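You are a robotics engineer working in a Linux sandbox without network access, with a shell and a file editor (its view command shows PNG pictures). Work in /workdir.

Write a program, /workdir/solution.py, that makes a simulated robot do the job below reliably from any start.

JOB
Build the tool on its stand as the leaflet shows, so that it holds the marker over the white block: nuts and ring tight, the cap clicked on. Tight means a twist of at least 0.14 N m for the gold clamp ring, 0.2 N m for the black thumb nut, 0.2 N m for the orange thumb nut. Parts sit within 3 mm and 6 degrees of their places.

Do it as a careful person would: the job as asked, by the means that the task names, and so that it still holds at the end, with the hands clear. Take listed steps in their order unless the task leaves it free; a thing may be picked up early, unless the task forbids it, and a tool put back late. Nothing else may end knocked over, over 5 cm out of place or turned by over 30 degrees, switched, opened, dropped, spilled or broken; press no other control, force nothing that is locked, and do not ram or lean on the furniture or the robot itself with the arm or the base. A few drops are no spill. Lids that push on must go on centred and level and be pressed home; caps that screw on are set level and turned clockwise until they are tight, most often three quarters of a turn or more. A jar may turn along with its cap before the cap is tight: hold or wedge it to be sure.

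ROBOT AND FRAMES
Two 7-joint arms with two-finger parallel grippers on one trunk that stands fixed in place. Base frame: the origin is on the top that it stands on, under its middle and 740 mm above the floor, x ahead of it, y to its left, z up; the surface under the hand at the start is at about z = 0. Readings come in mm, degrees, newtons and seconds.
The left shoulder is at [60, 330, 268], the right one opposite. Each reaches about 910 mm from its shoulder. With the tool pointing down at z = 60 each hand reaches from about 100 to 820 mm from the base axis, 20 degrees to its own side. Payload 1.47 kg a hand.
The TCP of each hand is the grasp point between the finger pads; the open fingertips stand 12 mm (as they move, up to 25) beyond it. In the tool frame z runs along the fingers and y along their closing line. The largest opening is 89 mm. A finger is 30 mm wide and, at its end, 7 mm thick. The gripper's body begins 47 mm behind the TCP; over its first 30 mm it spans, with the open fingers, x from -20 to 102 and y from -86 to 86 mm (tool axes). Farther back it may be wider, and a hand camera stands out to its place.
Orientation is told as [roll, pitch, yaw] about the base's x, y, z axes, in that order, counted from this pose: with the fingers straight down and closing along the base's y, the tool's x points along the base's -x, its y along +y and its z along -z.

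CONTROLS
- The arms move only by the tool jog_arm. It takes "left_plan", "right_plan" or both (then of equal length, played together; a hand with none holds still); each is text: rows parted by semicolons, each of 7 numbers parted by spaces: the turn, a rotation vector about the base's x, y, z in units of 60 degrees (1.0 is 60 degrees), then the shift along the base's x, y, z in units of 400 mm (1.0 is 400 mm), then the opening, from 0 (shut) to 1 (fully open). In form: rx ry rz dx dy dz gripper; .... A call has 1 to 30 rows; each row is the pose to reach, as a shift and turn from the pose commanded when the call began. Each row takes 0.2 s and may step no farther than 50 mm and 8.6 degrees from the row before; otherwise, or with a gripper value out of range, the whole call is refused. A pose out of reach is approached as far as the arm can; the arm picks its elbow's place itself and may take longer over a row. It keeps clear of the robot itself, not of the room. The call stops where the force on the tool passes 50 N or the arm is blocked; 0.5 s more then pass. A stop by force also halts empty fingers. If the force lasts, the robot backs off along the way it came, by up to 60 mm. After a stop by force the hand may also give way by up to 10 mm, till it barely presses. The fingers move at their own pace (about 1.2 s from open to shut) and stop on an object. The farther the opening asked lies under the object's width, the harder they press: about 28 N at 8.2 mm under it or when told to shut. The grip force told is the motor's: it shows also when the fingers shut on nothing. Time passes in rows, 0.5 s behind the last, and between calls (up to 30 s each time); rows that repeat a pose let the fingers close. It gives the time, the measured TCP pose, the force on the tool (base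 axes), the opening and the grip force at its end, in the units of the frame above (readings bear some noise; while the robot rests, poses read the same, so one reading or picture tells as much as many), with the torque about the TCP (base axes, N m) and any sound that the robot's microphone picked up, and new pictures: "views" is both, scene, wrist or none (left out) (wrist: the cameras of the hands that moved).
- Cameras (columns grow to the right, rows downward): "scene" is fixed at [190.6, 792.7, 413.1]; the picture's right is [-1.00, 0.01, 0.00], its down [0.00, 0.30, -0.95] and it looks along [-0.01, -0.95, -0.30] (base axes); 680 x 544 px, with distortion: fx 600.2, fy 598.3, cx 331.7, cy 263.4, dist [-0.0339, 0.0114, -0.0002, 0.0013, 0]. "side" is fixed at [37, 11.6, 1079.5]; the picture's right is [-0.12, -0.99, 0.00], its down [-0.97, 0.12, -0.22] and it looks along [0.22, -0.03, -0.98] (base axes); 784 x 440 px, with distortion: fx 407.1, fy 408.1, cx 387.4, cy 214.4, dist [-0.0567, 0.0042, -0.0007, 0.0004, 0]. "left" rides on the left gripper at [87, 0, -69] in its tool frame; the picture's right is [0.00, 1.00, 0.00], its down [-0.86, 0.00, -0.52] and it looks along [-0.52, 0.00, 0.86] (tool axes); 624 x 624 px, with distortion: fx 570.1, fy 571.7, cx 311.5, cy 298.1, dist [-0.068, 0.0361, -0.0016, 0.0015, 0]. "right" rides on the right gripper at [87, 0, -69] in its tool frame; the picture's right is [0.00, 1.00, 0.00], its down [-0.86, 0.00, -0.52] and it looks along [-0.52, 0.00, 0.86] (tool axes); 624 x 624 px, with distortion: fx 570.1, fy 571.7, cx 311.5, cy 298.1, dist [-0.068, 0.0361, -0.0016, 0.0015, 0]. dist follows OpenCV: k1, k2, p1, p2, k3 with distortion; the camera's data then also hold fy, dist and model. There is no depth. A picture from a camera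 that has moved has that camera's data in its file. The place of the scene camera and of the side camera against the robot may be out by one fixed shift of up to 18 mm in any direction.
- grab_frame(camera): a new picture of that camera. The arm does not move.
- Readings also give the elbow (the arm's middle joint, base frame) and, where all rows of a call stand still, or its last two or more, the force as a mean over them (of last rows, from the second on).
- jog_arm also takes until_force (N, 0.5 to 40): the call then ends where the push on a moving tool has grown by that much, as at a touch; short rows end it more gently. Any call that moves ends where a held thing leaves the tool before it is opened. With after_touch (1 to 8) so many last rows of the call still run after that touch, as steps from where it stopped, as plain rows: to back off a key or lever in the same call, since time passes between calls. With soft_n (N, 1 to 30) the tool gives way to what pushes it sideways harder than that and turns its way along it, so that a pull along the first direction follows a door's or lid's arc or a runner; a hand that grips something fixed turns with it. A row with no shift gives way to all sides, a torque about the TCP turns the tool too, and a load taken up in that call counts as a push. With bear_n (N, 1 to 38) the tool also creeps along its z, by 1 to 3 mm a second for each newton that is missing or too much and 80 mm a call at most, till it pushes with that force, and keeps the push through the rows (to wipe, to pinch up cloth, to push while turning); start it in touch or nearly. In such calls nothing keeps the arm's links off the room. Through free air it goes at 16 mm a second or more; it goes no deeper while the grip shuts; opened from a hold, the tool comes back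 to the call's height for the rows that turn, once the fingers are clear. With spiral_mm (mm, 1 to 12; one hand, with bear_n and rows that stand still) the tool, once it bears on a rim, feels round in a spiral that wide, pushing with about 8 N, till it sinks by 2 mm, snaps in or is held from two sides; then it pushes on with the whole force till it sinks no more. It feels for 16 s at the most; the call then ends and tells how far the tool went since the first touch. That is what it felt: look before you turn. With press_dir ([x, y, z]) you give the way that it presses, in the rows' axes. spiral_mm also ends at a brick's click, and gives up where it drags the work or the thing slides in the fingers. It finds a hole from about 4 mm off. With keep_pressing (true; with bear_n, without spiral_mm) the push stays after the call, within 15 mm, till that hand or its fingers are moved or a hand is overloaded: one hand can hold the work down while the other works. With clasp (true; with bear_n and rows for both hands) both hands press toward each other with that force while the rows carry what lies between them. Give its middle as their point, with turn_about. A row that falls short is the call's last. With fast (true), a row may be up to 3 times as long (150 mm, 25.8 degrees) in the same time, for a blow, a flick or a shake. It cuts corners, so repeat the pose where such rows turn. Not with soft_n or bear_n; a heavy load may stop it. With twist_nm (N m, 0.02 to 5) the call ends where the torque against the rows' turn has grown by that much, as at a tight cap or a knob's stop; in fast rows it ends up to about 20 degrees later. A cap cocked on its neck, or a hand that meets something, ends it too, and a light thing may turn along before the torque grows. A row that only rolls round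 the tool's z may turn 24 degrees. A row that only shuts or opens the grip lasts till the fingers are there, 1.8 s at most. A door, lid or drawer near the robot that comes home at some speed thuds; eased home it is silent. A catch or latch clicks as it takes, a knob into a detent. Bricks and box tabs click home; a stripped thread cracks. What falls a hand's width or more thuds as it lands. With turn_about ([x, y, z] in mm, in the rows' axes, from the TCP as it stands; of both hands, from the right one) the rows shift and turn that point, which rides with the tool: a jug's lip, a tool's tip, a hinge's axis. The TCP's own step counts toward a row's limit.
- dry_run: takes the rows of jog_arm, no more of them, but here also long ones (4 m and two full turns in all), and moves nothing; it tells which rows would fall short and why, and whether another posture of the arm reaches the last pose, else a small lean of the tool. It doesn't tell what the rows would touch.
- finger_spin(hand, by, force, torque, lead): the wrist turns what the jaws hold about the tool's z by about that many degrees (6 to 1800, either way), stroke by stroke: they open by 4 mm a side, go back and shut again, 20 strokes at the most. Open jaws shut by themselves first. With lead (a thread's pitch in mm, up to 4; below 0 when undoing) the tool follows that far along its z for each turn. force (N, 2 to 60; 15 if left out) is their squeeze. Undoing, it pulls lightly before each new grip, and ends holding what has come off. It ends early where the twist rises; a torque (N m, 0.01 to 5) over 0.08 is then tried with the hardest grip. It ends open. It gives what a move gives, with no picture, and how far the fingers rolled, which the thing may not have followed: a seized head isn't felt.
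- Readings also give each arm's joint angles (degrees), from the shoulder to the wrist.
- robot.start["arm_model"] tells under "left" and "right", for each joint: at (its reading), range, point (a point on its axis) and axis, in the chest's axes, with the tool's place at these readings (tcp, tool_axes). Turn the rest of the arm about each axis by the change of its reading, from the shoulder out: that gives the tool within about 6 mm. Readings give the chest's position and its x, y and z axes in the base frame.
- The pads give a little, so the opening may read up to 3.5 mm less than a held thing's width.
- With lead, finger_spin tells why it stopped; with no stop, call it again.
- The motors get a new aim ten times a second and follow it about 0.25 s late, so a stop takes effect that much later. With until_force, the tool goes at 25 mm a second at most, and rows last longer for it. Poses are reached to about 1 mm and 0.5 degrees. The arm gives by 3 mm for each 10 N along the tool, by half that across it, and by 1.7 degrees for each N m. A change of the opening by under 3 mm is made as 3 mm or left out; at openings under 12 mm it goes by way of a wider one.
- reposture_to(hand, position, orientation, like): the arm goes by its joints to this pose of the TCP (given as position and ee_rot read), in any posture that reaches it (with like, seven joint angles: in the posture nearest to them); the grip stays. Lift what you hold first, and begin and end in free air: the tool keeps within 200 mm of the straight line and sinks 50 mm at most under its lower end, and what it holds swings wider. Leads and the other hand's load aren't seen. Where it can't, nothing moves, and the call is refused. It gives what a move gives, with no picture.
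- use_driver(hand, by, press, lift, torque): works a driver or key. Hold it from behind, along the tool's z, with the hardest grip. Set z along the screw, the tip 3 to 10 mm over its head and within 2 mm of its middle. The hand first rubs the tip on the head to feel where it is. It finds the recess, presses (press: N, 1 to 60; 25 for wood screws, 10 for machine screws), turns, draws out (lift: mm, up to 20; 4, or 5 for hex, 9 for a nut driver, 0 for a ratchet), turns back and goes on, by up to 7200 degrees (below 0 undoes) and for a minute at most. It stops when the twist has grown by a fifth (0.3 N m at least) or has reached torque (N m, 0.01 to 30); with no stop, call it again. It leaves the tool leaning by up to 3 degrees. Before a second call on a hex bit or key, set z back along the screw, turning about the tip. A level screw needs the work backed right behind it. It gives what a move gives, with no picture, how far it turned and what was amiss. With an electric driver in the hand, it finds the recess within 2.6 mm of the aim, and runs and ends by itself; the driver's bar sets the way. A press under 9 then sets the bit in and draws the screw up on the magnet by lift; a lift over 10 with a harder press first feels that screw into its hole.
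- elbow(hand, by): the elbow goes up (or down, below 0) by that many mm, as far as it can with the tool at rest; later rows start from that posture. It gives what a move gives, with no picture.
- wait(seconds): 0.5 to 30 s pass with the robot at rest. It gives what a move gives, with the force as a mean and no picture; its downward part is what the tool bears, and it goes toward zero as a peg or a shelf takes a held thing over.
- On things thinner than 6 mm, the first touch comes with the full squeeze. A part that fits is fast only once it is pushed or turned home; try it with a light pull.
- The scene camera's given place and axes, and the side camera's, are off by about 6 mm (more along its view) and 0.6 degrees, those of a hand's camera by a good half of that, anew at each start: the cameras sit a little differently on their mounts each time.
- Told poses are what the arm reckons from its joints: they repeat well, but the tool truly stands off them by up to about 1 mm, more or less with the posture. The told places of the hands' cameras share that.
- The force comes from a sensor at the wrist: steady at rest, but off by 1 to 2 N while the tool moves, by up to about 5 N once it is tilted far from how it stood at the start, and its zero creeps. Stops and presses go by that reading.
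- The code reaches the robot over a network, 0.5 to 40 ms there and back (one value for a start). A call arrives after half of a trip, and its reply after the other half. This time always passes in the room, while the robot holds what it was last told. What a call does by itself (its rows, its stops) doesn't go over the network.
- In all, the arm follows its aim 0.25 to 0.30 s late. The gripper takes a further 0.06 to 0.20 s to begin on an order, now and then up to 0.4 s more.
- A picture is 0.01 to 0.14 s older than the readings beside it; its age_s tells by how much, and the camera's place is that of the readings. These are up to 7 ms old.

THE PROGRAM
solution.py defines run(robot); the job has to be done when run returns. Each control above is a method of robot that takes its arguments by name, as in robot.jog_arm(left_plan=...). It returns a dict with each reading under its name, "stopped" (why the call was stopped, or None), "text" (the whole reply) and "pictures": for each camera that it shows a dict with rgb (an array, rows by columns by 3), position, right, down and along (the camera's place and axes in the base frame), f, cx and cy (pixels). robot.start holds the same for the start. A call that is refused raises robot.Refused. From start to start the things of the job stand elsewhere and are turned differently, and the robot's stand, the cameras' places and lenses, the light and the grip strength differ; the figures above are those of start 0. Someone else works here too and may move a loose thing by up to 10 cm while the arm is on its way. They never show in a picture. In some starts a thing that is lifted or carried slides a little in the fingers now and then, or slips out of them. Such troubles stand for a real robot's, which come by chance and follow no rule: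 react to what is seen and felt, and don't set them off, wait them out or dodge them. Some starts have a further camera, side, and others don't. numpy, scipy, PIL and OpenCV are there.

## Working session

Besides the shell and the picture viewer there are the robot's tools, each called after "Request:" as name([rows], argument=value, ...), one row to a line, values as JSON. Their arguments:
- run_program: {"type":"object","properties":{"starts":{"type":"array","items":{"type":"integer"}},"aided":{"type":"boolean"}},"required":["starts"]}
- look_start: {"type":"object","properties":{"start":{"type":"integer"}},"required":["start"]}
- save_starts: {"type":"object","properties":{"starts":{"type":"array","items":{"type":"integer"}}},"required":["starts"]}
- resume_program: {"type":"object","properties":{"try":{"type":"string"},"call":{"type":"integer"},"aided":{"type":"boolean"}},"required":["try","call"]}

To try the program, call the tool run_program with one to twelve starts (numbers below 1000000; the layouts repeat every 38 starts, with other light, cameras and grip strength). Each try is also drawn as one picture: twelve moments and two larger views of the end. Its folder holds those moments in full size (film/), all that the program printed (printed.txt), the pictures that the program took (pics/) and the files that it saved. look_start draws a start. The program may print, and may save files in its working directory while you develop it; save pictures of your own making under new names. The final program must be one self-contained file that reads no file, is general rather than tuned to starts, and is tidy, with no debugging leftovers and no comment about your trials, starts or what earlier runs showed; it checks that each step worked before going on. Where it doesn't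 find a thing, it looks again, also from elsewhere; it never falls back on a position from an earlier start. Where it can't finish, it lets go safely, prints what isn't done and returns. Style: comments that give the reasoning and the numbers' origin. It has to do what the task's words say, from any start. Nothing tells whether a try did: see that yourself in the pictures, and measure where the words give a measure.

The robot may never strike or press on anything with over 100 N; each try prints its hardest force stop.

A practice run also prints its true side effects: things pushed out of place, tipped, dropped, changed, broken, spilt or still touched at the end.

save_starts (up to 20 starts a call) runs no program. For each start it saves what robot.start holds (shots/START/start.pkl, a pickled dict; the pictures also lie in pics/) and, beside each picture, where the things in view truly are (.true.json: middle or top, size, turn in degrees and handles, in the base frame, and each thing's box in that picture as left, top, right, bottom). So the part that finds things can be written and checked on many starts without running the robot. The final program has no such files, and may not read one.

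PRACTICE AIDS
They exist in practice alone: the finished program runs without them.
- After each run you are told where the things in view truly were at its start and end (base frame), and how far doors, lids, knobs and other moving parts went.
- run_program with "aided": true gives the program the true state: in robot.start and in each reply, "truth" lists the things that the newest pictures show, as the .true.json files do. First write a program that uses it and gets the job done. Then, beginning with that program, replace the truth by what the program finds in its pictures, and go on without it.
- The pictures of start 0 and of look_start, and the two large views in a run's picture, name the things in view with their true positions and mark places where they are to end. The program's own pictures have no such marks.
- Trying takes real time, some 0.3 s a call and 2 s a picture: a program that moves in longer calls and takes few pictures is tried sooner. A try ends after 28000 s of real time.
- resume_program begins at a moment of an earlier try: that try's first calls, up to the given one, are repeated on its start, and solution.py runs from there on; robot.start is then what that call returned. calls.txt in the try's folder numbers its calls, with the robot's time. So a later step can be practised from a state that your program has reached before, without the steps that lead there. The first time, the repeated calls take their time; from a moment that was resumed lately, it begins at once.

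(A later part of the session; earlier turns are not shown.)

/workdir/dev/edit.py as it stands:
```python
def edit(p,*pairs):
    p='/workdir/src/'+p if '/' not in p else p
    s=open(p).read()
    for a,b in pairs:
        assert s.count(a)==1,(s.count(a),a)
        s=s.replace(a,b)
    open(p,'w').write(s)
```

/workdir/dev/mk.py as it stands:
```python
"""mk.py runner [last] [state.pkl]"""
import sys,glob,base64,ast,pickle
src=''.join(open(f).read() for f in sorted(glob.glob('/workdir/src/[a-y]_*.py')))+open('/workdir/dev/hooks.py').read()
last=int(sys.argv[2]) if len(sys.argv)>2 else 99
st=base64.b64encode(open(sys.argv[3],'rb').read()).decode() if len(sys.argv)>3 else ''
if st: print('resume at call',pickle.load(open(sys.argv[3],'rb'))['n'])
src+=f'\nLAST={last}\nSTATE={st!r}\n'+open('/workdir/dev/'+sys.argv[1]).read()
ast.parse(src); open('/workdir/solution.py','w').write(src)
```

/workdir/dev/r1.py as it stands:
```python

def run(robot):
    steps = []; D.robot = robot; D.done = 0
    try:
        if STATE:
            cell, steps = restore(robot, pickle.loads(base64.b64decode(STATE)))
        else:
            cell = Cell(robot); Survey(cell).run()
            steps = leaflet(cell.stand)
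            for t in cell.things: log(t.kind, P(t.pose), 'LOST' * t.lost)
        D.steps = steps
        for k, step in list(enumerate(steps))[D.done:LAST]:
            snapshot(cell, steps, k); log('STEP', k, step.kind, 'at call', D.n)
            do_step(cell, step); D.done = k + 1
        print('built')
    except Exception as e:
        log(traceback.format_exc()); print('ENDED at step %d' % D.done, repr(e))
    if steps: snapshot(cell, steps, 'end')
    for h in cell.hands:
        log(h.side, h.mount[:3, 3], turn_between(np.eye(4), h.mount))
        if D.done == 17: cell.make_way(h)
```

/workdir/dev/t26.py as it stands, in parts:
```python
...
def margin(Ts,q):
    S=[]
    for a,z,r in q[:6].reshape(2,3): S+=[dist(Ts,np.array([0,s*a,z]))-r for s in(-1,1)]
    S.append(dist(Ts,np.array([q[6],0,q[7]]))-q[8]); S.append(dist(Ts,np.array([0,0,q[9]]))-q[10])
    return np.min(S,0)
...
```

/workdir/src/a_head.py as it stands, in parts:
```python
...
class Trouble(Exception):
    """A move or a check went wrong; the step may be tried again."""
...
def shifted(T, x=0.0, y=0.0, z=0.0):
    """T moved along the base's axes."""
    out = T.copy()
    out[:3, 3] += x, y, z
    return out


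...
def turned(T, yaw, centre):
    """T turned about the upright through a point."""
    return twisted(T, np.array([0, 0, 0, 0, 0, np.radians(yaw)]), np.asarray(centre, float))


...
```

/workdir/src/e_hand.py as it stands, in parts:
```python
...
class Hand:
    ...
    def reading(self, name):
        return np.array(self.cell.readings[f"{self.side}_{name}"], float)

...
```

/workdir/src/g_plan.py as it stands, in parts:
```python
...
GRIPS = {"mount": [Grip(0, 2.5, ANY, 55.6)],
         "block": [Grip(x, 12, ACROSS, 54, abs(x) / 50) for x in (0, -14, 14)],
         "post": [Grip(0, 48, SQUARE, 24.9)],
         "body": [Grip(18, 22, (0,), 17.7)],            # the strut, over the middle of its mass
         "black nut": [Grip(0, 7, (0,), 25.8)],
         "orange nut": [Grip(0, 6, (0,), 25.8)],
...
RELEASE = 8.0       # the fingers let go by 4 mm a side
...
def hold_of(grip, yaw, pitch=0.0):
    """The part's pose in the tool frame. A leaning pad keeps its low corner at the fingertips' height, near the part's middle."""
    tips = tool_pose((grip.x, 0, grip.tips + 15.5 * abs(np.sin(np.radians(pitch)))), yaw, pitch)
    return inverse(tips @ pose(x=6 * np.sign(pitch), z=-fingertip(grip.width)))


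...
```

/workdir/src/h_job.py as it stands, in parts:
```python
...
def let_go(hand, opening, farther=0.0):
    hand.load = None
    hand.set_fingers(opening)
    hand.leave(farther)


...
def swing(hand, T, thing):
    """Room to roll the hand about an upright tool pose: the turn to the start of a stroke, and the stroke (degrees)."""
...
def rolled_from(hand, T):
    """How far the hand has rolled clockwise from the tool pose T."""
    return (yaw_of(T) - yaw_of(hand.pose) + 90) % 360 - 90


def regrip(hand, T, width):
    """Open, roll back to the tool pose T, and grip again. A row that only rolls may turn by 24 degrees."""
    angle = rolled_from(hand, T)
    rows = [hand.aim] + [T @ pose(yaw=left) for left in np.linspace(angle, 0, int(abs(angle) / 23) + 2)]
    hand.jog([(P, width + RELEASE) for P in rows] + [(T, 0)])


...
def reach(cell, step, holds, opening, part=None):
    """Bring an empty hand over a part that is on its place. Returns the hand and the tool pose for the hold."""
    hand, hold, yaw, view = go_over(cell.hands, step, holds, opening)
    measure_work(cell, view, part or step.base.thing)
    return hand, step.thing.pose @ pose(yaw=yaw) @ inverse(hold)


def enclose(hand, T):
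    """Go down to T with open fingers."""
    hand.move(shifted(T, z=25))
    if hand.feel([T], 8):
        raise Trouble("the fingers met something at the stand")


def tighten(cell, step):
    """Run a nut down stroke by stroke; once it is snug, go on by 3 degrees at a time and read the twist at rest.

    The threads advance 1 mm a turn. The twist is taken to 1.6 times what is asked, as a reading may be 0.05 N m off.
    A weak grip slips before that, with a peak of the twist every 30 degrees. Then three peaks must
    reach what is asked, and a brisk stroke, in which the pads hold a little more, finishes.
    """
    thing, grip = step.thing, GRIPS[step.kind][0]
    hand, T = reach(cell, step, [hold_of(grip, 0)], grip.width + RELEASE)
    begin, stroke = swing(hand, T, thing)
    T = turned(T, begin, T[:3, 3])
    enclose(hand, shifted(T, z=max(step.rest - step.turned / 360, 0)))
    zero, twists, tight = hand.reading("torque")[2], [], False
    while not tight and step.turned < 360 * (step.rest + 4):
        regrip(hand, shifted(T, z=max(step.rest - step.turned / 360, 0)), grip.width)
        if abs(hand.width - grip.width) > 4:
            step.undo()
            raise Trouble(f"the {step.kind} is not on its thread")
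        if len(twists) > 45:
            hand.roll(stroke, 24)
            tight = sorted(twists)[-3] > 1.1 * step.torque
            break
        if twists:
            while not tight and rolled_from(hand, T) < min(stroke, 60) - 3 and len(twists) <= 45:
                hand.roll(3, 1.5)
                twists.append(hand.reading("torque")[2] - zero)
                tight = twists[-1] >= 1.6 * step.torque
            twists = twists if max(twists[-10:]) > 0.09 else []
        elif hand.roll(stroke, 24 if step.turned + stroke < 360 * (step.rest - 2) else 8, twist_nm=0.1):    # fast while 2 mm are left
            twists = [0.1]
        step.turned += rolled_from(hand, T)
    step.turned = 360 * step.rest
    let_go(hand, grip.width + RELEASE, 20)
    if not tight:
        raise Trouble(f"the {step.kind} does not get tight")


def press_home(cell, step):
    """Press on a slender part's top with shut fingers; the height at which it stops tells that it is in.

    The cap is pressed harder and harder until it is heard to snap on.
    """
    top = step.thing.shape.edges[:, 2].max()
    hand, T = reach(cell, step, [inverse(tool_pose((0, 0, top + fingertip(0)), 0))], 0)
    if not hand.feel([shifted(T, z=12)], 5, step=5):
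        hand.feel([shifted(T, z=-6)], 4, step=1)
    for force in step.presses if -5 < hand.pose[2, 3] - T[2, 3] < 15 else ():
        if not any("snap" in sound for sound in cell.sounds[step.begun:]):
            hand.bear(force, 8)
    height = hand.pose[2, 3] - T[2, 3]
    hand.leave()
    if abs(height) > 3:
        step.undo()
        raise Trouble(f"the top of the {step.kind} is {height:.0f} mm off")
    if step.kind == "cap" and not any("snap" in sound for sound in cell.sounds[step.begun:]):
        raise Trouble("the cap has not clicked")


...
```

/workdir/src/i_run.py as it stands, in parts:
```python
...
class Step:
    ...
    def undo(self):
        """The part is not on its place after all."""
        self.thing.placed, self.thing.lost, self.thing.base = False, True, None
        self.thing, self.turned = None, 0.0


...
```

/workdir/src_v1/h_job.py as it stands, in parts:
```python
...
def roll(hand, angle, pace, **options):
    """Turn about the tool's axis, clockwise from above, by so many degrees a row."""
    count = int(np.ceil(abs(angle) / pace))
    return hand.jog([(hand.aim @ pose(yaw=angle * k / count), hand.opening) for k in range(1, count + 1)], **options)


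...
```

```bash
cd /workdir; cat > /tmp/ed.py <<'E'
import sys; sys.path.insert(0,'/workdir/dev')
from edit import edit
s=open('src/h_job.py').read()
a=s.index('def tighten('); b=s.index('def press_home(')
new='''def tighten(cell, step):
    """Run a nut down stroke by stroke; once it is snug, go on by 3 degrees at a time and read the twist at rest.

    The threads advance 1 mm a turn. The twist is taken to 1.6 times what is asked, as a reading may be 0.05 N m off.
    A weak grip slips before that, with a peak of the twist every 30 degrees. Then three readings must
    reach what is asked, and brisk strokes, in which the pads hold a little more, give the margin.
    """
    thing, grip = step.thing, GRIPS[step.kind][0]
    hand, T = reach(cell, step, [hold_of(grip, 0)], grip.width + RELEASE)
    begin, stroke = swing(hand, T, thing)
    T = turned(T, begin, T[:3, 3])
    enclose(hand, shifted(T, z=max(step.rest - step.turned / 360, 0)))
    zero, twists = hand.reading("torque")[2], []

    def new_grip():
        regrip(hand, shifted(T, z=max(step.rest - step.turned / 360, 0)), grip.width)
        if abs(hand.width - grip.width) > 4:
            step.undo()
            raise Trouble(f"the {step.kind} is not on its thread")

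    def reached(share, count=1):
        return sum(twist >= share * step.torque for twist in twists) >= count

    while not reached(1.6) and len(twists) < 40 and step.turned < 360 * (step.rest + 4):
        new_grip()
        if twists:
            while not reached(1.6) and rolled_from(hand, T) < min(stroke, 60) - 3:
                hand.roll(3, 1.5)
                twists.append(hand.reading("torque")[2] - zero)
            twists = twists if max(twists[-10:]) > 0.09 else []
        else:       # fast while it surely has 2 mm left to go
            pace = 24 if step.turned + stroke < 360 * (step.rest - 2) else 8
            twists = [0.1] if hand.roll(stroke, pace, twist_nm=0.1) else []
        step.turned += rolled_from(hand, T)
    step.turned = 360 * step.rest
    for _ in range(0 if reached(1.6) else 3):
        new_grip()
        hand.roll(min(stroke, 96), 24)
    let_go(hand, grip.width + RELEASE, 20)
    if not (reached(1.6) or reached(1.05, 3)):
        raise Trouble(f"the {step.kind} does not get tight")


'''
open('src/h_job.py','w').write(s[:a]+new+s[b:])
E
python /tmp/ed.py; python dev/mk.py r1.py 99
```

```text
(no output)
```

Request:
run_program(starts=[28,29,30,31,32,33,34,35,36,37])

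```text
start 28: the program ran to its end; ended at 1436 s after 719 calls; force stops 0; side effects: none; picture: runs/041_start28/film.png
truly, at the start (base frame, mm): block mount middle [428.0, 159.0, 17.0], turned -7.0 degrees; white sample block middle [164.0, -44.0, 21.0], turned 163.0 degrees; profile post middle [375.0, 435.0, 38.0], turned -50.0 degrees; profile post middle [294.0, 397.0, 38.0], turned -55.0 degrees; tool body middle [176.0, 594.0, 54.0], turned -169.0 degrees; guide rod middle [436.0, 5.0, 52.0], turned -92.0 degrees; coil spring middle [436.0, -69.0, 37.0], turned -92.0 degrees; guide rod middle [435.0, -35.0, 52.0], turned -92.0 degrees; coil spring middle [435.0, -104.0, 37.0], turned -92.0 degrees; marker carriage middle [305.0, -207.0, 18.0], turned 111.0 degrees; green spring plate middle [273.0, -89.0, 6.0], turned -82.0 degrees; tracing marker middle [433.0, -179.0, 84.0], turned -92.0 degrees; black thumb nut middle [457.0, 403.0, 8.0], turned 91.0 degrees; black thumb nut middle [437.0, 89.0, 8.0], turned 110.0 degrees; orange thumb nut middle [184.0, 129.0, 8.0], turned -139.0 degrees; gold clamp ring middle [246.0, -360.0, 8.0], turned 123.0 degrees
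truly, at the end (base frame, mm): block mount middle [290.0, 50.0, 29.0], turned -90.0 degrees; white sample block middle [290.0, 51.0, 57.0], turned -89.0 degrees; profile post middle [290.0, 250.0, 49.0], turned 0.0 degrees; profile post middle [290.0, 195.0, 49.0], turned -90.0 degrees; tool body middle [290.0, 165.0, 141.0], turned -90.0 degrees; guide rod middle [304.0, 87.0, 138.0], turned -134.0 degrees; coil spring middle [277.0, 87.0, 158.0], turned 36.0 degrees; guide rod middle [276.0, 87.0, 138.0], turned -135.0 degrees; coil spring middle [304.0, 88.0, 158.0], turned 122.0 degrees; marker carriage middle [291.0, 62.0, 129.0], turned -90.0 degrees; green spring plate middle [291.0, 97.0, 182.0], turned -89.0 degrees; tracing marker middle [291.0, 38.0, 143.0], turned 52.0 degrees; black thumb nut middle [290.0, 250.0, 108.0], turned 165.0 degrees; black thumb nut middle [290.0, 195.0, 108.0], turned 68.0 degrees; orange thumb nut middle [290.0, 108.0, 195.0], turned 66.0 degrees; gold clamp ring middle [291.0, 38.0, 149.0], turned 143.0 degrees
#63 the block is not where it was
#72 found block [118.4 36.8 0.0 y166.4 t0.0]
#612 the ring does not go in
#716 built

start 29: the program ran to its end; ended at 617 s after 319 calls; force stops 0; side effects: none; picture: runs/041_start29/film.png
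truly, at the start (base frame, mm): block mount middle [206.0, -103.0, 17.0], turned -12.0 degrees; white sample block middle [381.0, -193.0, 21.0], turned 9.0 degrees; profile post middle [154.0, 131.0, 38.0], turned 127.0 degrees; profile post middle [420.0, 188.0, 38.0], turned -88.0 degrees; tool body middle [263.0, 492.0, 54.0], turned 83.0 degrees; guide rod middle [443.0, 71.0, 52.0], turned -89.0 degrees; coil spring middle [446.0, -3.0, 37.0], turned -89.0 degrees; guide rod middle [444.0, 31.0, 52.0], turned -89.0 degrees; coil spring middle [446.0, -38.0, 37.0], turned -89.0 degrees; marker carriage middle [116.0, 25.0, 18.0], turned 149.0 degrees; green spring plate middle [280.0, -224.0, 6.0], turned -23.0 degrees; tracing marker middle [447.0, -113.0, 84.0], turned -89.0 degrees; black thumb nut middle [162.0, 271.0, 8.0], turned -81.0 degrees; black thumb nut middle [411.0, 143.0, 8.0], turned 87.0 degrees; orange thumb nut middle [475.0, 186.0, 8.0], turned 129.0 degrees; gold clamp ring middle [300.0, -91.0, 8.0], turned -16.0 degrees
truly, at the end (base frame, mm): block mount middle [290.0, 50.0, 29.0], turned 90.0 degrees; white sample block middle [290.0, 51.0, 57.0], turned -90.0 degrees; profile post middle [290.0, 196.0, 50.0], turned 90.0 degrees; profile post middle [290.0, 250.0, 49.0], turned -90.0 degrees; tool body middle [290.0, 166.0, 141.0], turned -90.0 degrees; guide rod middle [443.0, 71.0, 52.0], turned -89.0 degrees; coil spring middle [446.0, -3.0, 37.0], turned -89.0 degrees; guide rod middle [444.0, 31.0, 52.0], turned -89.0 degrees; coil spring middle [446.0, -38.0, 37.0], turned -89.0 degrees; marker carriage middle [116.0, 25.0, 18.0], turned 149.0 degrees; green spring plate middle [280.0, -224.0, 6.0], turned -23.0 degrees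; tracing marker middle [447.0, -113.0, 84.0], turned -89.0 degrees; black thumb nut middle [131.0, 306.0, 8.0], turned 84.0 degrees; black thumb nut middle [290.0, 250.0, 108.0], turned -73.0 degrees; orange thumb nut middle [475.0, 186.0, 8.0], turned 129.0 degrees; gold clamp ring middle [300.0, -91.0, 8.0], turned -16.0 degrees
#244 the fingers closed to 0 mm on the black nut
#251 found black nut [158.3 295.2 0.0 y126.0 t0.0]
#260 the fingers closed to 0 mm on the black nut
#267 found black nut [158.1 295.4 0.0 y135.4 t0.0]
#272 the left hand did not get through: out of reach
#285 the black nut slipped out of the fingers
#292 found black nut [132.6 304.4 -2.1 y124.7 t9.8]
#297 the left hand did not get through: out of reach
#308 the black nut is not where it was
#319 found black nut [131.4 305.9 0.0 y165.5 t0.0]
#319 no way to take the black nut
#319 no way to take the black nut
#319 no way to take the black nut
#319 no way to take the black nut
#319 ENDED at step 6 Trouble('the black nut could not be put on')

start 30: the program ran to its end; ended at 1324 s after 740 calls; force stops 0; side effects: none; picture: runs/041_start30/film.png
truly, at the start (base frame, mm): block mount middle [203.0, -532.0, 17.0], turned -22.0 degrees; white sample block middle [371.0, -744.0, 21.0], turned -84.0 degrees; profile post middle [266.0, 109.0, 38.0], turned -68.0 degrees; profile post middle [117.0, 74.0, 38.0], turned 104.0 degrees; tool body middle [201.0, -76.0, 54.0], turned -164.0 degrees; guide rod middle [418.0, -426.0, 52.0], turned -99.0 degrees; coil spring middle [407.0, -499.0, 37.0], turned -100.0 degrees; guide rod middle [411.0, -465.0, 52.0], turned -99.0 degrees; coil spring middle [402.0, -534.0, 37.0], turned -100.0 degrees; marker carriage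 middle [506.0, -559.0, 18.0], turned 70.0 degrees; green spring plate middle [231.0, -728.0, 6.0], turned -22.0 degrees; tracing marker middle [389.0, -608.0, 84.0], turned -100.0 degrees; black thumb nut middle [399.0, 17.0, 8.0], turned 170.0 degrees; black thumb nut middle [402.0, -69.0, 8.0], turned -157.0 degrees; orange thumb nut middle [416.0, -285.0, 8.0], turned 136.0 degrees; gold clamp ring middle [396.0, -347.0, 8.0], turned 165.0 degrees
truly, at the end (base frame, mm): block mount middle [290.0, -350.0, 29.0], turned 90.0 degrees; white sample block middle [290.0, -350.0, 57.0], turned -90.0 degrees; profile post middle [290.0, -151.0, 49.0], turned 0.0 degrees; profile post middle [291.0, -205.0, 49.0], turned 0.0 degrees; tool body middle [291.0, -235.0, 141.0], turned -90.0 degrees; guide rod middle [277.0, -313.0, 138.0], turned 45.0 degrees; coil spring middle [277.0, -312.0, 158.0], turned 34.0 degrees; guide rod middle [305.0, -313.0, 138.0], turned -165.0 degrees; coil spring middle [305.0, -312.0, 158.0], turned 126.0 degrees; marker carriage middle [291.0, -338.0, 129.0], turned -90.0 degrees; green spring plate middle [291.0, -303.0, 182.0], turned -90.0 degrees; tracing marker middle [291.0, -362.0, 143.0], turned -91.0 degrees; black thumb nut middle [290.0, -150.0, 108.0], turned -141.0 degrees; black thumb nut middle [290.0, -205.0, 108.0], turned -161.0 degrees; orange thumb nut middle [291.0, -292.0, 195.0], turned -16.0 degrees; gold clamp ring middle [291.0, -362.0, 149.0], turned -35.0 degrees
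#738 built

start 31: the program ran to its end; ended at 1538 s after 866 calls; force stops 0; side effects: none; picture: runs/041_start31/film.png
truly, at the start (base frame, mm): block mount middle [278.0, -81.0, 17.0], turned -47.0 degrees; white sample block middle [141.0, 84.0, 21.0], turned 20.0 degrees; profile post middle [467.0, 432.0, 38.0], turned 94.0 degrees; profile post middle [184.0, 255.0, 38.0], turned 135.0 degrees; tool body middle [368.0, 424.0, 54.0], turned -91.0 degrees; guide rod middle [423.0, 6.0, 52.0], turned -102.0 degrees; coil spring middle [409.0, -67.0, 37.0], turned -102.0 degrees; guide rod middle [415.0, -33.0, 52.0], turned -102.0 degrees; coil spring middle [402.0, -101.0, 37.0], turned -102.0 degrees; marker carriage middle [380.0, -299.0, 18.0], turned -169.0 degrees; green spring plate middle [143.0, -236.0, 6.0], turned 101.0 degrees; tracing marker middle [387.0, -175.0, 84.0], turned -102.0 degrees; black thumb nut middle [428.0, 149.0, 8.0], turned 54.0 degrees; black thumb nut middle [270.0, 373.0, 8.0], turned 93.0 degrees; orange thumb nut middle [286.0, 491.0, 8.0], turned 103.0 degrees; gold clamp ring middle [87.0, -65.0, 8.0], turned -13.0 degrees
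truly, at the end (base frame, mm): block mount middle [290.0, 50.0, 29.0], turned 90.0 degrees; white sample block middle [290.0, 50.0, 57.0], turned -90.0 degrees; profile post middle [290.0, 250.0, 49.0], turned 90.0 degrees; profile post middle [290.0, 195.0, 49.0], turned 0.0 degrees; tool body middle [290.0, 165.0, 141.0], turned -90.0 degrees; guide rod middle [304.0, 87.0, 138.0], turned 106.0 degrees; coil spring middle [276.0, 88.0, 158.0], turned 91.0 degrees; guide rod middle [276.0, 87.0, 138.0], turned -135.0 degrees; coil spring middle [304.0, 87.0, 158.0], turned 124.0 degrees; marker carriage middle [290.0, 62.0, 129.0], turned -91.0 degrees; green spring plate middle [291.0, 97.0, 182.0], turned -90.0 degrees; tracing marker middle [289.0, 38.0, 143.0], turned 77.0 degrees; black thumb nut middle [290.0, 250.0, 108.0], turned -103.0 degrees; black thumb nut middle [290.0, 195.0, 108.0], turned 114.0 degrees; orange thumb nut middle [290.0, 108.0, 195.0], turned -155.0 degrees; gold clamp ring middle [289.0, 39.0, 149.0], turned -42.0 degrees
#613 the orange nut is not where it was
#628 found orange nut [249.0 414.9 0.0 y164.1 t0.0]
#864 built

start 32: the program ran to its end; ended at 842 s after 431 calls; force stops 0; side effects: none; picture: runs/041_start32/film.png
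truly, at the start (base frame, mm): block mount middle [528.0, -102.0, 17.0], turned 41.0 degrees; white sample block middle [314.0, -131.0, 21.0], turned 140.0 degrees; profile post middle [183.0, 289.0, 38.0], turned -27.0 degrees; profile post middle [355.0, 423.0, 38.0], turned 96.0 degrees; tool body middle [228.0, 518.0, 54.0], turned -7.0 degrees; guide rod middle [413.0, -9.0, 52.0], turned -88.0 degrees; coil spring middle [417.0, -82.0, 37.0], turned -88.0 degrees; guide rod middle [414.0, -49.0, 52.0], turned -88.0 degrees; coil spring middle [418.0, -117.0, 37.0], turned -88.0 degrees; marker carriage middle [283.0, -276.0, 18.0], turned 21.0 degrees; green spring plate middle [147.0, -256.0, 6.0], turned 138.0 degrees; tracing marker middle [421.0, -192.0, 84.0], turned -88.0 degrees; black thumb nut middle [395.0, 350.0, 8.0], turned 180.0 degrees; black thumb nut middle [211.0, 351.0, 8.0], turned -42.0 degrees; orange thumb nut middle [418.0, 225.0, 8.0], turned 110.0 degrees; gold clamp ring middle [94.0, 45.0, 8.0], turned -141.0 degrees
truly, at the end (base frame, mm): block mount middle [290.0, 50.0, 29.0], turned -90.0 degrees; white sample block middle [290.0, 50.0, 57.0], turned -89.0 degrees; profile post middle [290.0, 195.0, 49.0], turned -180.0 degrees; profile post middle [290.0, 250.0, 49.0], turned -90.0 degrees; tool body middle [290.0, 166.0, 141.0], turned -90.0 degrees; guide rod middle [413.0, -9.0, 52.0], turned -88.0 degrees; coil spring middle [417.0, -82.0, 37.0], turned -88.0 degrees; guide rod middle [414.0, -49.0, 52.0], turned -88.0 degrees; coil spring middle [418.0, -117.0, 37.0], turned -88.0 degrees; marker carriage middle [283.0, -276.0, 18.0], turned 21.0 degrees; green spring plate middle [147.0, -256.0, 6.0], turned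 138.0 degrees; tracing marker middle [421.0, -192.0, 84.0], turned -88.0 degrees; black thumb nut middle [290.0, 250.0, 108.0], turned 44.0 degrees; black thumb nut middle [148.0, 339.0, 8.0], turned -122.0 degrees; orange thumb nut middle [418.0, 225.0, 8.0], turned 110.0 degrees; gold clamp ring middle [94.0, 45.0, 8.0], turned -141.0 degrees
#141 the post slipped out of the fingers
#172 found post [108.7 -31.1 12.4 y-26.6 t90.0]
#292 the fingers closed to 0 mm on the black nut
#301 found black nut [197.8 346.1 0.0 y162.2 t0.0]
#310 the fingers closed to 0 mm on the black nut
#319 found black nut [182.4 336.4 0.0 y170.3 t0.0]
#328 the fingers closed to 0 mm on the black nut
#335 found black nut [166.0 342.6 -2.1 y169.0 t4.5]
#341 the black nut has moved
#351 the fingers closed to 0 mm on the black nut
#358 found black nut [165.5 342.5 0.0 y157.6 t0.0]
#363 the left hand did not get through: out of reach
#375 the fingers closed to 0 mm on the black nut
#384 found black nut [161.8 340.6 0.0 y162.7 t0.0]
#393 the fingers closed to 0 mm on the black nut
#401 found black nut [158.8 339.8 0.0 y162.1 t0.0]
#411 the fingers closed to 0 mm on the black nut
#420 found black nut [149.4 338.8 0.0 y160.0 t0.0]
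#429 the fingers closed to 0 mm on the black nut
#431 ENDED at step 6 Trouble('the black nut could not be put on')

start 33: the program ran to its end; ended at 1778 s after 1033 calls; force stops 0; side effects: none; picture: runs/041_start33/film.png
truly, at the start (base frame, mm): block mount middle [304.0, -265.0, 17.0], turned -133.0 degrees; white sample block middle [198.0, -364.0, 21.0], turned 173.0 degrees; profile post middle [405.0, 64.0, 38.0], turned 180.0 degrees; profile post middle [421.0, 315.0, 38.0], turned 153.0 degrees; tool body middle [141.0, 193.0, 54.0], turned 8.0 degrees; guide rod middle [429.0, -223.0, 52.0], turned -85.0 degrees; coil spring middle [437.0, -296.0, 37.0], turned -85.0 degrees; guide rod middle [432.0, -263.0, 52.0], turned -85.0 degrees; coil spring middle [440.0, -331.0, 37.0], turned -85.0 degrees; marker carriage middle [429.0, -111.0, 18.0], turned 61.0 degrees; green spring plate middle [261.0, -456.0, 6.0], turned -110.0 degrees; tracing marker middle [447.0, -406.0, 84.0], turned -85.0 degrees; black thumb nut middle [320.0, 408.0, 8.0], turned 39.0 degrees; black thumb nut middle [182.0, 13.0, 8.0], turned 146.0 degrees; orange thumb nut middle [472.0, 67.0, 8.0], turned 106.0 degrees; gold clamp ring middle [401.0, -520.0, 8.0], turned 61.0 degrees
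truly, at the end (base frame, mm): block mount middle [290.0, -150.0, 29.0], turned -89.0 degrees; white sample block middle [291.0, -150.0, 57.0], turned -89.0 degrees; profile post middle [290.0, 50.0, 49.0], turned -90.0 degrees; profile post middle [290.0, -5.0, 49.0], turned 90.0 degrees; tool body middle [290.0, -35.0, 141.0], turned -90.0 degrees; guide rod middle [304.0, -113.0, 138.0], turned -15.0 degrees; coil spring middle [276.0, -112.0, 158.0], turned 96.0 degrees; guide rod middle [276.0, -113.0, 138.0], turned -106.0 degrees; coil spring middle [304.0, -112.0, 158.0], turned 120.0 degrees; marker carriage middle [290.0, -138.0, 129.0], turned -91.0 degrees; green spring plate middle [290.0, -103.0, 182.0], turned -90.0 degrees; tracing marker middle [290.0, -162.0, 143.0], turned 85.0 degrees; black thumb nut middle [290.0, -5.0, 108.0], turned -172.0 degrees; black thumb nut middle [290.0, 50.0, 108.0], turned 101.0 degrees; orange thumb nut middle [290.0, -92.0, 195.0], turned 60.0 degrees; gold clamp ring middle [290.0, -162.0, 149.0], turned -9.0 degrees
#46 the mount is not where it was
#55 found mount [218.1 -266.2 0.0 y44.8 t0.0]
#143 the mount does not go in
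#242 the post slipped out of the fingers
#249 found post [369.4 63.6 0.0 y-126.4 t0.0]
#280 the post slipped out of the fingers
#289 found post [422.8 312.5 12.4 y-116.4 t90.0]
#731 the carriage does not go in
#1031 built

start 34: the program ran to its end; ended at 991 s after 475 calls; force stops 0; side effects: none; picture: runs/041_start34/film.png
truly, at the start (base frame, mm): block mount middle [290.0, -78.0, 17.0], turned 36.0 degrees; white sample block middle [199.0, -218.0, 21.0], turned 140.0 degrees; profile post middle [407.0, 230.0, 38.0], turned 7.0 degrees; profile post middle [304.0, 545.0, 38.0], turned 130.0 degrees; tool body middle [152.0, 502.0, 54.0], turned 99.0 degrees; guide rod middle [390.0, -85.0, 52.0], turned -83.0 degrees; coil spring middle [401.0, -158.0, 37.0], turned -83.0 degrees; guide rod middle [395.0, -125.0, 52.0], turned -83.0 degrees; coil spring middle [405.0, -193.0, 37.0], turned -83.0 degrees; marker carriage middle [440.0, 106.0, 18.0], turned -18.0 degrees; green spring plate middle [128.0, 101.0, 6.0], turned -75.0 degrees; tracing marker middle [414.0, -267.0, 84.0], turned -83.0 degrees; black thumb nut middle [153.0, 175.0, 8.0], turned -105.0 degrees; black thumb nut middle [205.0, 229.0, 8.0], turned 37.0 degrees; orange thumb nut middle [417.0, 479.0, 8.0], turned 166.0 degrees; gold clamp ring middle [311.0, -249.0, 8.0], turned 10.0 degrees
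truly, at the end (base frame, mm): block mount middle [290.0, 50.0, 29.0], turned 90.0 degrees; white sample block middle [291.0, 50.0, 57.0], turned -90.0 degrees; profile post middle [291.0, 194.0, 50.0], turned 90.0 degrees; profile post middle [290.0, 250.0, 49.0], turned -180.0 degrees; tool body middle [290.0, 165.0, 141.0], turned -90.0 degrees; guide rod middle [390.0, -85.0, 52.0], turned -83.0 degrees; coil spring middle [401.0, -158.0, 37.0], turned -83.0 degrees; guide rod middle [395.0, -125.0, 52.0], turned -83.0 degrees; coil spring middle [405.0, -193.0, 37.0], turned -83.0 degrees; marker carriage middle [440.0, 106.0, 18.0], turned -18.0 degrees; green spring plate middle [128.0, 101.0, 6.0], turned -75.0 degrees; tracing marker middle [414.0, -267.0, 84.0], turned -83.0 degrees; black thumb nut middle [290.0, 250.0, 108.0], turned -84.0 degrees; black thumb nut middle [217.0, 250.0, 8.0], turned 70.0 degrees; orange thumb nut middle [417.0, 479.0, 8.0], turned 166.0 degrees; gold clamp ring middle [311.0, -249.0, 8.0], turned 10.0 degrees
#296 the black nut slipped out of the fingers
#305 found black nut [210.7 230.9 0.0 y147.4 t0.0]
#314 the fingers closed to 0 mm on the black nut
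#323 found black nut [212.8 234.2 -0.0 y119.3 t0.0]
#333 the fingers closed to 0 mm on the black nut
#344 found black nut [216.9 238.5 0.0 y126.6 t0.0]
#353 the fingers closed to 0 mm on the black nut
#363 found black nut [217.2 238.6 0.0 y128.3 t0.0]
#373 the fingers closed to 0 mm on the black nut
#383 found black nut [217.1 238.6 0.0 y-153.5 t0.0]
#395 the fingers closed to 0 mm on the black nut
#407 found black nut [216.8 240.4 0.0 y137.2 t0.0]
#417 the fingers closed to 0 mm on the black nut
#427 found black nut [217.0 240.9 0.0 y97.2 t0.0]
#436 the fingers closed to 0 mm on the black nut
#445 found black nut [217.0 244.7 -0.0 y143.1 t0.0]
#454 the fingers closed to 0 mm on the black nut
#464 found black nut [216.8 245.4 0.0 y147.9 t0.0]
#473 the fingers closed to 0 mm on the black nut
#475 ENDED at step 6 Trouble('the black nut could not be put on')

start 35: the program ran to its end; ended at 540 s after 277 calls; force stops 0; side effects: none; picture: runs/041_start35/film.png
truly, at the start (base frame, mm): block mount middle [184.0, 50.0, 17.0], turned 109.0 degrees; white sample block middle [383.0, -385.0, 21.0], turned 84.0 degrees; profile post middle [437.0, 245.0, 38.0], turned -29.0 degrees; profile post middle [447.0, 80.0, 38.0], turned -130.0 degrees; tool body middle [274.0, 324.0, 54.0], turned -89.0 degrees; guide rod middle [413.0, -135.0, 52.0], turned -128.0 degrees; coil spring middle [368.0, -194.0, 37.0], turned -128.0 degrees; guide rod middle [388.0, -167.0, 52.0], turned -128.0 degrees; coil spring middle [347.0, -222.0, 37.0], turned -128.0 degrees; marker carriage middle [140.0, -218.0, 18.0], turned -91.0 degrees; green spring plate middle [428.0, 15.0, 6.0], turned -96.0 degrees; tracing marker middle [300.0, -281.0, 84.0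], turned -128.0 degrees; black thumb nut middle [338.0, 231.0, 8.0], turned 17.0 degrees; black thumb nut middle [119.0, 204.0, 8.0], turned -90.0 degrees; orange thumb nut middle [182.0, 158.0, 8.0], turned -14.0 degrees; gold clamp ring middle [191.0, -132.0, 8.0], turned 168.0 degrees
truly, at the end (base frame, mm): block mount middle [290.0, -50.0, 29.0], turned -91.0 degrees; white sample block middle [290.0, -50.0, 57.0], turned -91.0 degrees; profile post middle [290.0, 150.0, 49.0], turned -90.0 degrees; profile post middle [289.0, 95.0, 49.0], turned 180.0 degrees; tool body middle [290.0, 66.0, 141.0], turned -90.0 degrees; guide rod middle [413.0, -135.0, 52.0], turned -128.0 degrees; coil spring middle [368.0, -194.0, 37.0], turned -128.0 degrees; guide rod middle [388.0, -167.0, 52.0], turned -128.0 degrees; coil spring middle [347.0, -222.0, 37.0], turned -128.0 degrees; marker carriage middle [140.0, -218.0, 18.0], turned -91.0 degrees; green spring plate middle [428.0, 15.0, 6.0], turned -96.0 degrees; tracing marker middle [300.0, -281.0, 84.0], turned -128.0 degrees; black thumb nut middle [290.0, 150.0, 108.0], turned 58.0 degrees; black thumb nut middle [629.0, 360.0, 8.0], turned -128.0 degrees; orange thumb nut middle [182.0, 158.0, 8.0], turned -14.0 degrees; gold clamp ring middle [191.0, -132.0, 8.0], turned 168.0 degrees
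#239 the black nut slipped out of the fingers
#248 found black nut [116.0 210.8 0.0 y147.4 t0.0]
#262 the black nut slipped out of the fingers
#277 found black nut [628.9 360.1 14.3 y22.0 t180.0]
#277 no way to take the black nut
#277 no way to take the black nut
#277 no way to take the black nut
#277 no way to take the black nut
#277 no way to take the black nut
#277 no way to take the black nut
#277 no way to take the black nut
#277 no way to take the black nut
#277 ENDED at step 6 Trouble('the black nut could not be put on')

start 36: the program ran to its end; ended at 1437 s after 811 calls; force stops 0; side effects: none; picture: runs/041_start36/film.png
truly, at the start (base frame, mm): block mount middle [439.0, -372.0, 17.0], turned -103.0 degrees; white sample block middle [270.0, -224.0, 21.0], turned -91.0 degrees; profile post middle [327.0, 484.0, 38.0], turned -41.0 degrees; profile post middle [452.0, 435.0, 38.0], turned 32.0 degrees; tool body middle [420.0, 220.0, 54.0], turned -112.0 degrees; guide rod middle [396.0, -84.0, 52.0], turned -86.0 degrees; coil spring middle [402.0, -157.0, 37.0], turned -86.0 degrees; guide rod middle [398.0, -124.0, 52.0], turned -86.0 degrees; coil spring middle [404.0, -192.0, 37.0], turned -86.0 degrees; marker carriage middle [151.0, 48.0, 18.0], turned 172.0 degrees; green spring plate middle [199.0, -125.0, 6.0], turned -143.0 degrees; tracing marker middle [409.0, -267.0, 84.0], turned -86.0 degrees; black thumb nut middle [221.0, 282.0, 8.0], turned 109.0 degrees; black thumb nut middle [306.0, 393.0, 8.0], turned -110.0 degrees; orange thumb nut middle [196.0, 115.0, 8.0], turned 141.0 degrees; gold clamp ring middle [590.0, -138.0, 8.0], turned -141.0 degrees
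truly, at the end (base frame, mm): block mount middle [290.0, 0.0, 29.0], turned 90.0 degrees; white sample block middle [290.0, 0.0, 57.0], turned -90.0 degrees; profile post middle [289.0, 200.0, 49.0], turned -90.0 degrees; profile post middle [290.0, 145.0, 49.0], turned -180.0 degrees; tool body middle [291.0, 115.0, 141.0], turned -90.0 degrees; guide rod middle [276.0, 37.0, 138.0], turned 75.0 degrees; coil spring middle [276.0, 38.0, 158.0], turned 91.0 degrees; guide rod middle [305.0, 37.0, 138.0], turned 136.0 degrees; coil spring middle [305.0, 37.0, 158.0], turned 118.0 degrees; marker carriage middle [291.0, 12.0, 129.0], turned -90.0 degrees; green spring plate middle [290.0, 47.0, 182.0], turned -90.0 degrees; tracing marker middle [291.0, -12.0, 143.0], turned -179.0 degrees; black thumb nut middle [290.0, 145.0, 108.0], turned -46.0 degrees; black thumb nut middle [290.0, 200.0, 108.0], turned 129.0 degrees; orange thumb nut middle [291.0, 58.0, 195.0], turned 149.0 degrees; gold clamp ring middle [290.0, -12.0, 149.0], turned 103.0 degrees
#156 the black nut is not where it was
#165 found black nut [355.6 427.5 -0.0 y114.8 t0.0]
#809 built

start 37: the program ran to its end; ended at 1427 s after 744 calls; force stops 0; side effects: none; picture: runs/041_start37/film.png
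truly, at the start (base frame, mm): block mount middle [110.0, -18.0, 17.0], turned -133.0 degrees; white sample block middle [313.0, -322.0, 21.0], turned -78.0 degrees; profile post middle [353.0, 332.0, 38.0], turned 27.0 degrees; profile post middle [124.0, 236.0, 38.0], turned 49.0 degrees; tool body middle [488.0, 301.0, 54.0], turned -176.0 degrees; guide rod middle [416.0, -80.0, 52.0], turned -90.0 degrees; coil spring middle [418.0, -154.0, 37.0], turned -90.0 degrees; guide rod middle [416.0, -120.0, 52.0], turned -90.0 degrees; coil spring middle [418.0, -189.0, 37.0], turned -90.0 degrees; marker carriage middle [338.0, -431.0, 18.0], turned -88.0 degrees; green spring plate middle [182.0, -139.0, 6.0], turned 44.0 degrees; tracing marker middle [419.0, -264.0, 84.0], turned -90.0 degrees; black thumb nut middle [408.0, -20.0, 8.0], turned 107.0 degrees; black thumb nut middle [412.0, 71.0, 8.0], turned -101.0 degrees; orange thumb nut middle [411.0, 398.0, 8.0], turned -70.0 degrees; gold clamp ring middle [448.0, -422.0, 8.0], turned 57.0 degrees
truly, at the end (base frame, mm): block mount middle [290.0, -50.0, 29.0], turned 91.0 degrees; white sample block middle [290.0, -50.0, 57.0], turned -90.0 degrees; profile post middle [290.0, 149.0, 49.0], turned -90.0 degrees; profile post middle [291.0, 96.0, 49.0], turned -180.0 degrees; tool body middle [290.0, 65.0, 141.0], turned -90.0 degrees; guide rod middle [276.0, -13.0, 138.0], turned 75.0 degrees; coil spring middle [276.0, -13.0, 158.0], turned 101.0 degrees; guide rod middle [304.0, -13.0, 138.0], turned -45.0 degrees; coil spring middle [304.0, -14.0, 158.0], turned 120.0 degrees; marker carriage middle [290.0, -39.0, 129.0], turned -90.0 degrees; green spring plate middle [290.0, -3.0, 182.0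], turned -90.0 degrees; tracing marker middle [290.0, -62.0, 143.0], turned 44.0 degrees; black thumb nut middle [290.0, 95.0, 108.0], turned -63.0 degrees; black thumb nut middle [290.0, 150.0, 108.0], turned 3.0 degrees; orange thumb nut middle [290.0, 7.0, 195.0], turned 142.0 degrees; gold clamp ring middle [290.0, -62.0, 149.0], turned -160.0 degrees
#180 the body slipped out of the fingers
#189 found body [487.2 301.3 0.0 y-176.3 t0.0]
#199 the body slipped out of the fingers
#208 found body [485.3 300.7 0.0 y-176.0 t0.0]
#233 the black nut is not where it was
#248 found black nut [443.4 -10.4 0.0 y-157.0 t0.0]
#742 built
```

```bash
cd /workdir; ls; ls src dev runs | head -150; wc -l src/*
```

```text
dev
pics
runs
shots
solution.py
src
src_v1
start0
view
dev:
ba.py
base.py
build.sh
dims.npy
dims.py
dims_v1.npy
drops.py
e1.py
e10.py
e11.py
e12.py
e13.py
e14.py
e2.py
e3.py
e4.py
e5.py
e6.py
e7.py
e8.py
e9.py
edit.py
fake.py
fing.py
grip.py
hooks.py
layouts.pkl
layouts.py
leaf.py
lg.sh
lib.py
mc.py
mc2.py
mk.py
mont.py
r1.py
room.py
s1.py
sf.py
show.py
sv.py
sv2.py
t1.py
t10.py
t11.py
t12.py
t13.py
t14.py
t15.py
t16.py
t17.py
t18.py
t19.py
t2.py
t20.py
t21.py
t22.py
t23.py
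t24.py
t25.py
t26.py
t27.py
t28.py
t3.py
t30.py
t31.py
t32.py
t33.py
t34.py
t4.py
t5.py
t6.py
t7.py
t8.py
t9.py
tri.py
vis0.py

runs:
003_start0
004_start0
005_start0
006_start0
006_start15
006_start21
006_start23
007_start0
008_start0
009_start0
010_start0
011_start0
012_start0
013_start0
014_start0
015_start0
016_start0
017_start1
017_start10
017_start2
017_start3
017_start4
017_start5
017_start6
017_start7
017_start8
017_start9
018_start10
019_start10
020_start10
021_start10
022_start10
023_start1
023_start10
023_start3
023_start4
023_start5
023_start7
024_start10
025_start10
026_start10
027_start0
027_start1
027_start10
027_start3
028_start1
029_start3
030_start3
031_start11
031_start12
031_start13
031_start14
032_start12
033_start12
033_start13
033_start16
033_start17
033_start18
033_start19
033_start20
033_start22
033_start24
033_start25
033_start26
033_start27
034_start19
035_start0
036_start0
037_start0
038_start0
   131 src/a_head.py
   359 src/b_shapes.py
   356 src/c_vision.py
   168 src/c_wander.py
   109 src/d_arm.py
   384 src/e_hand.py
   224 src/f_survey.py
   137 src/f_tfind.py
   229 src/g_plan.py
   378 src/h_job.py
   123 src/i_run.py
  2598 total
```

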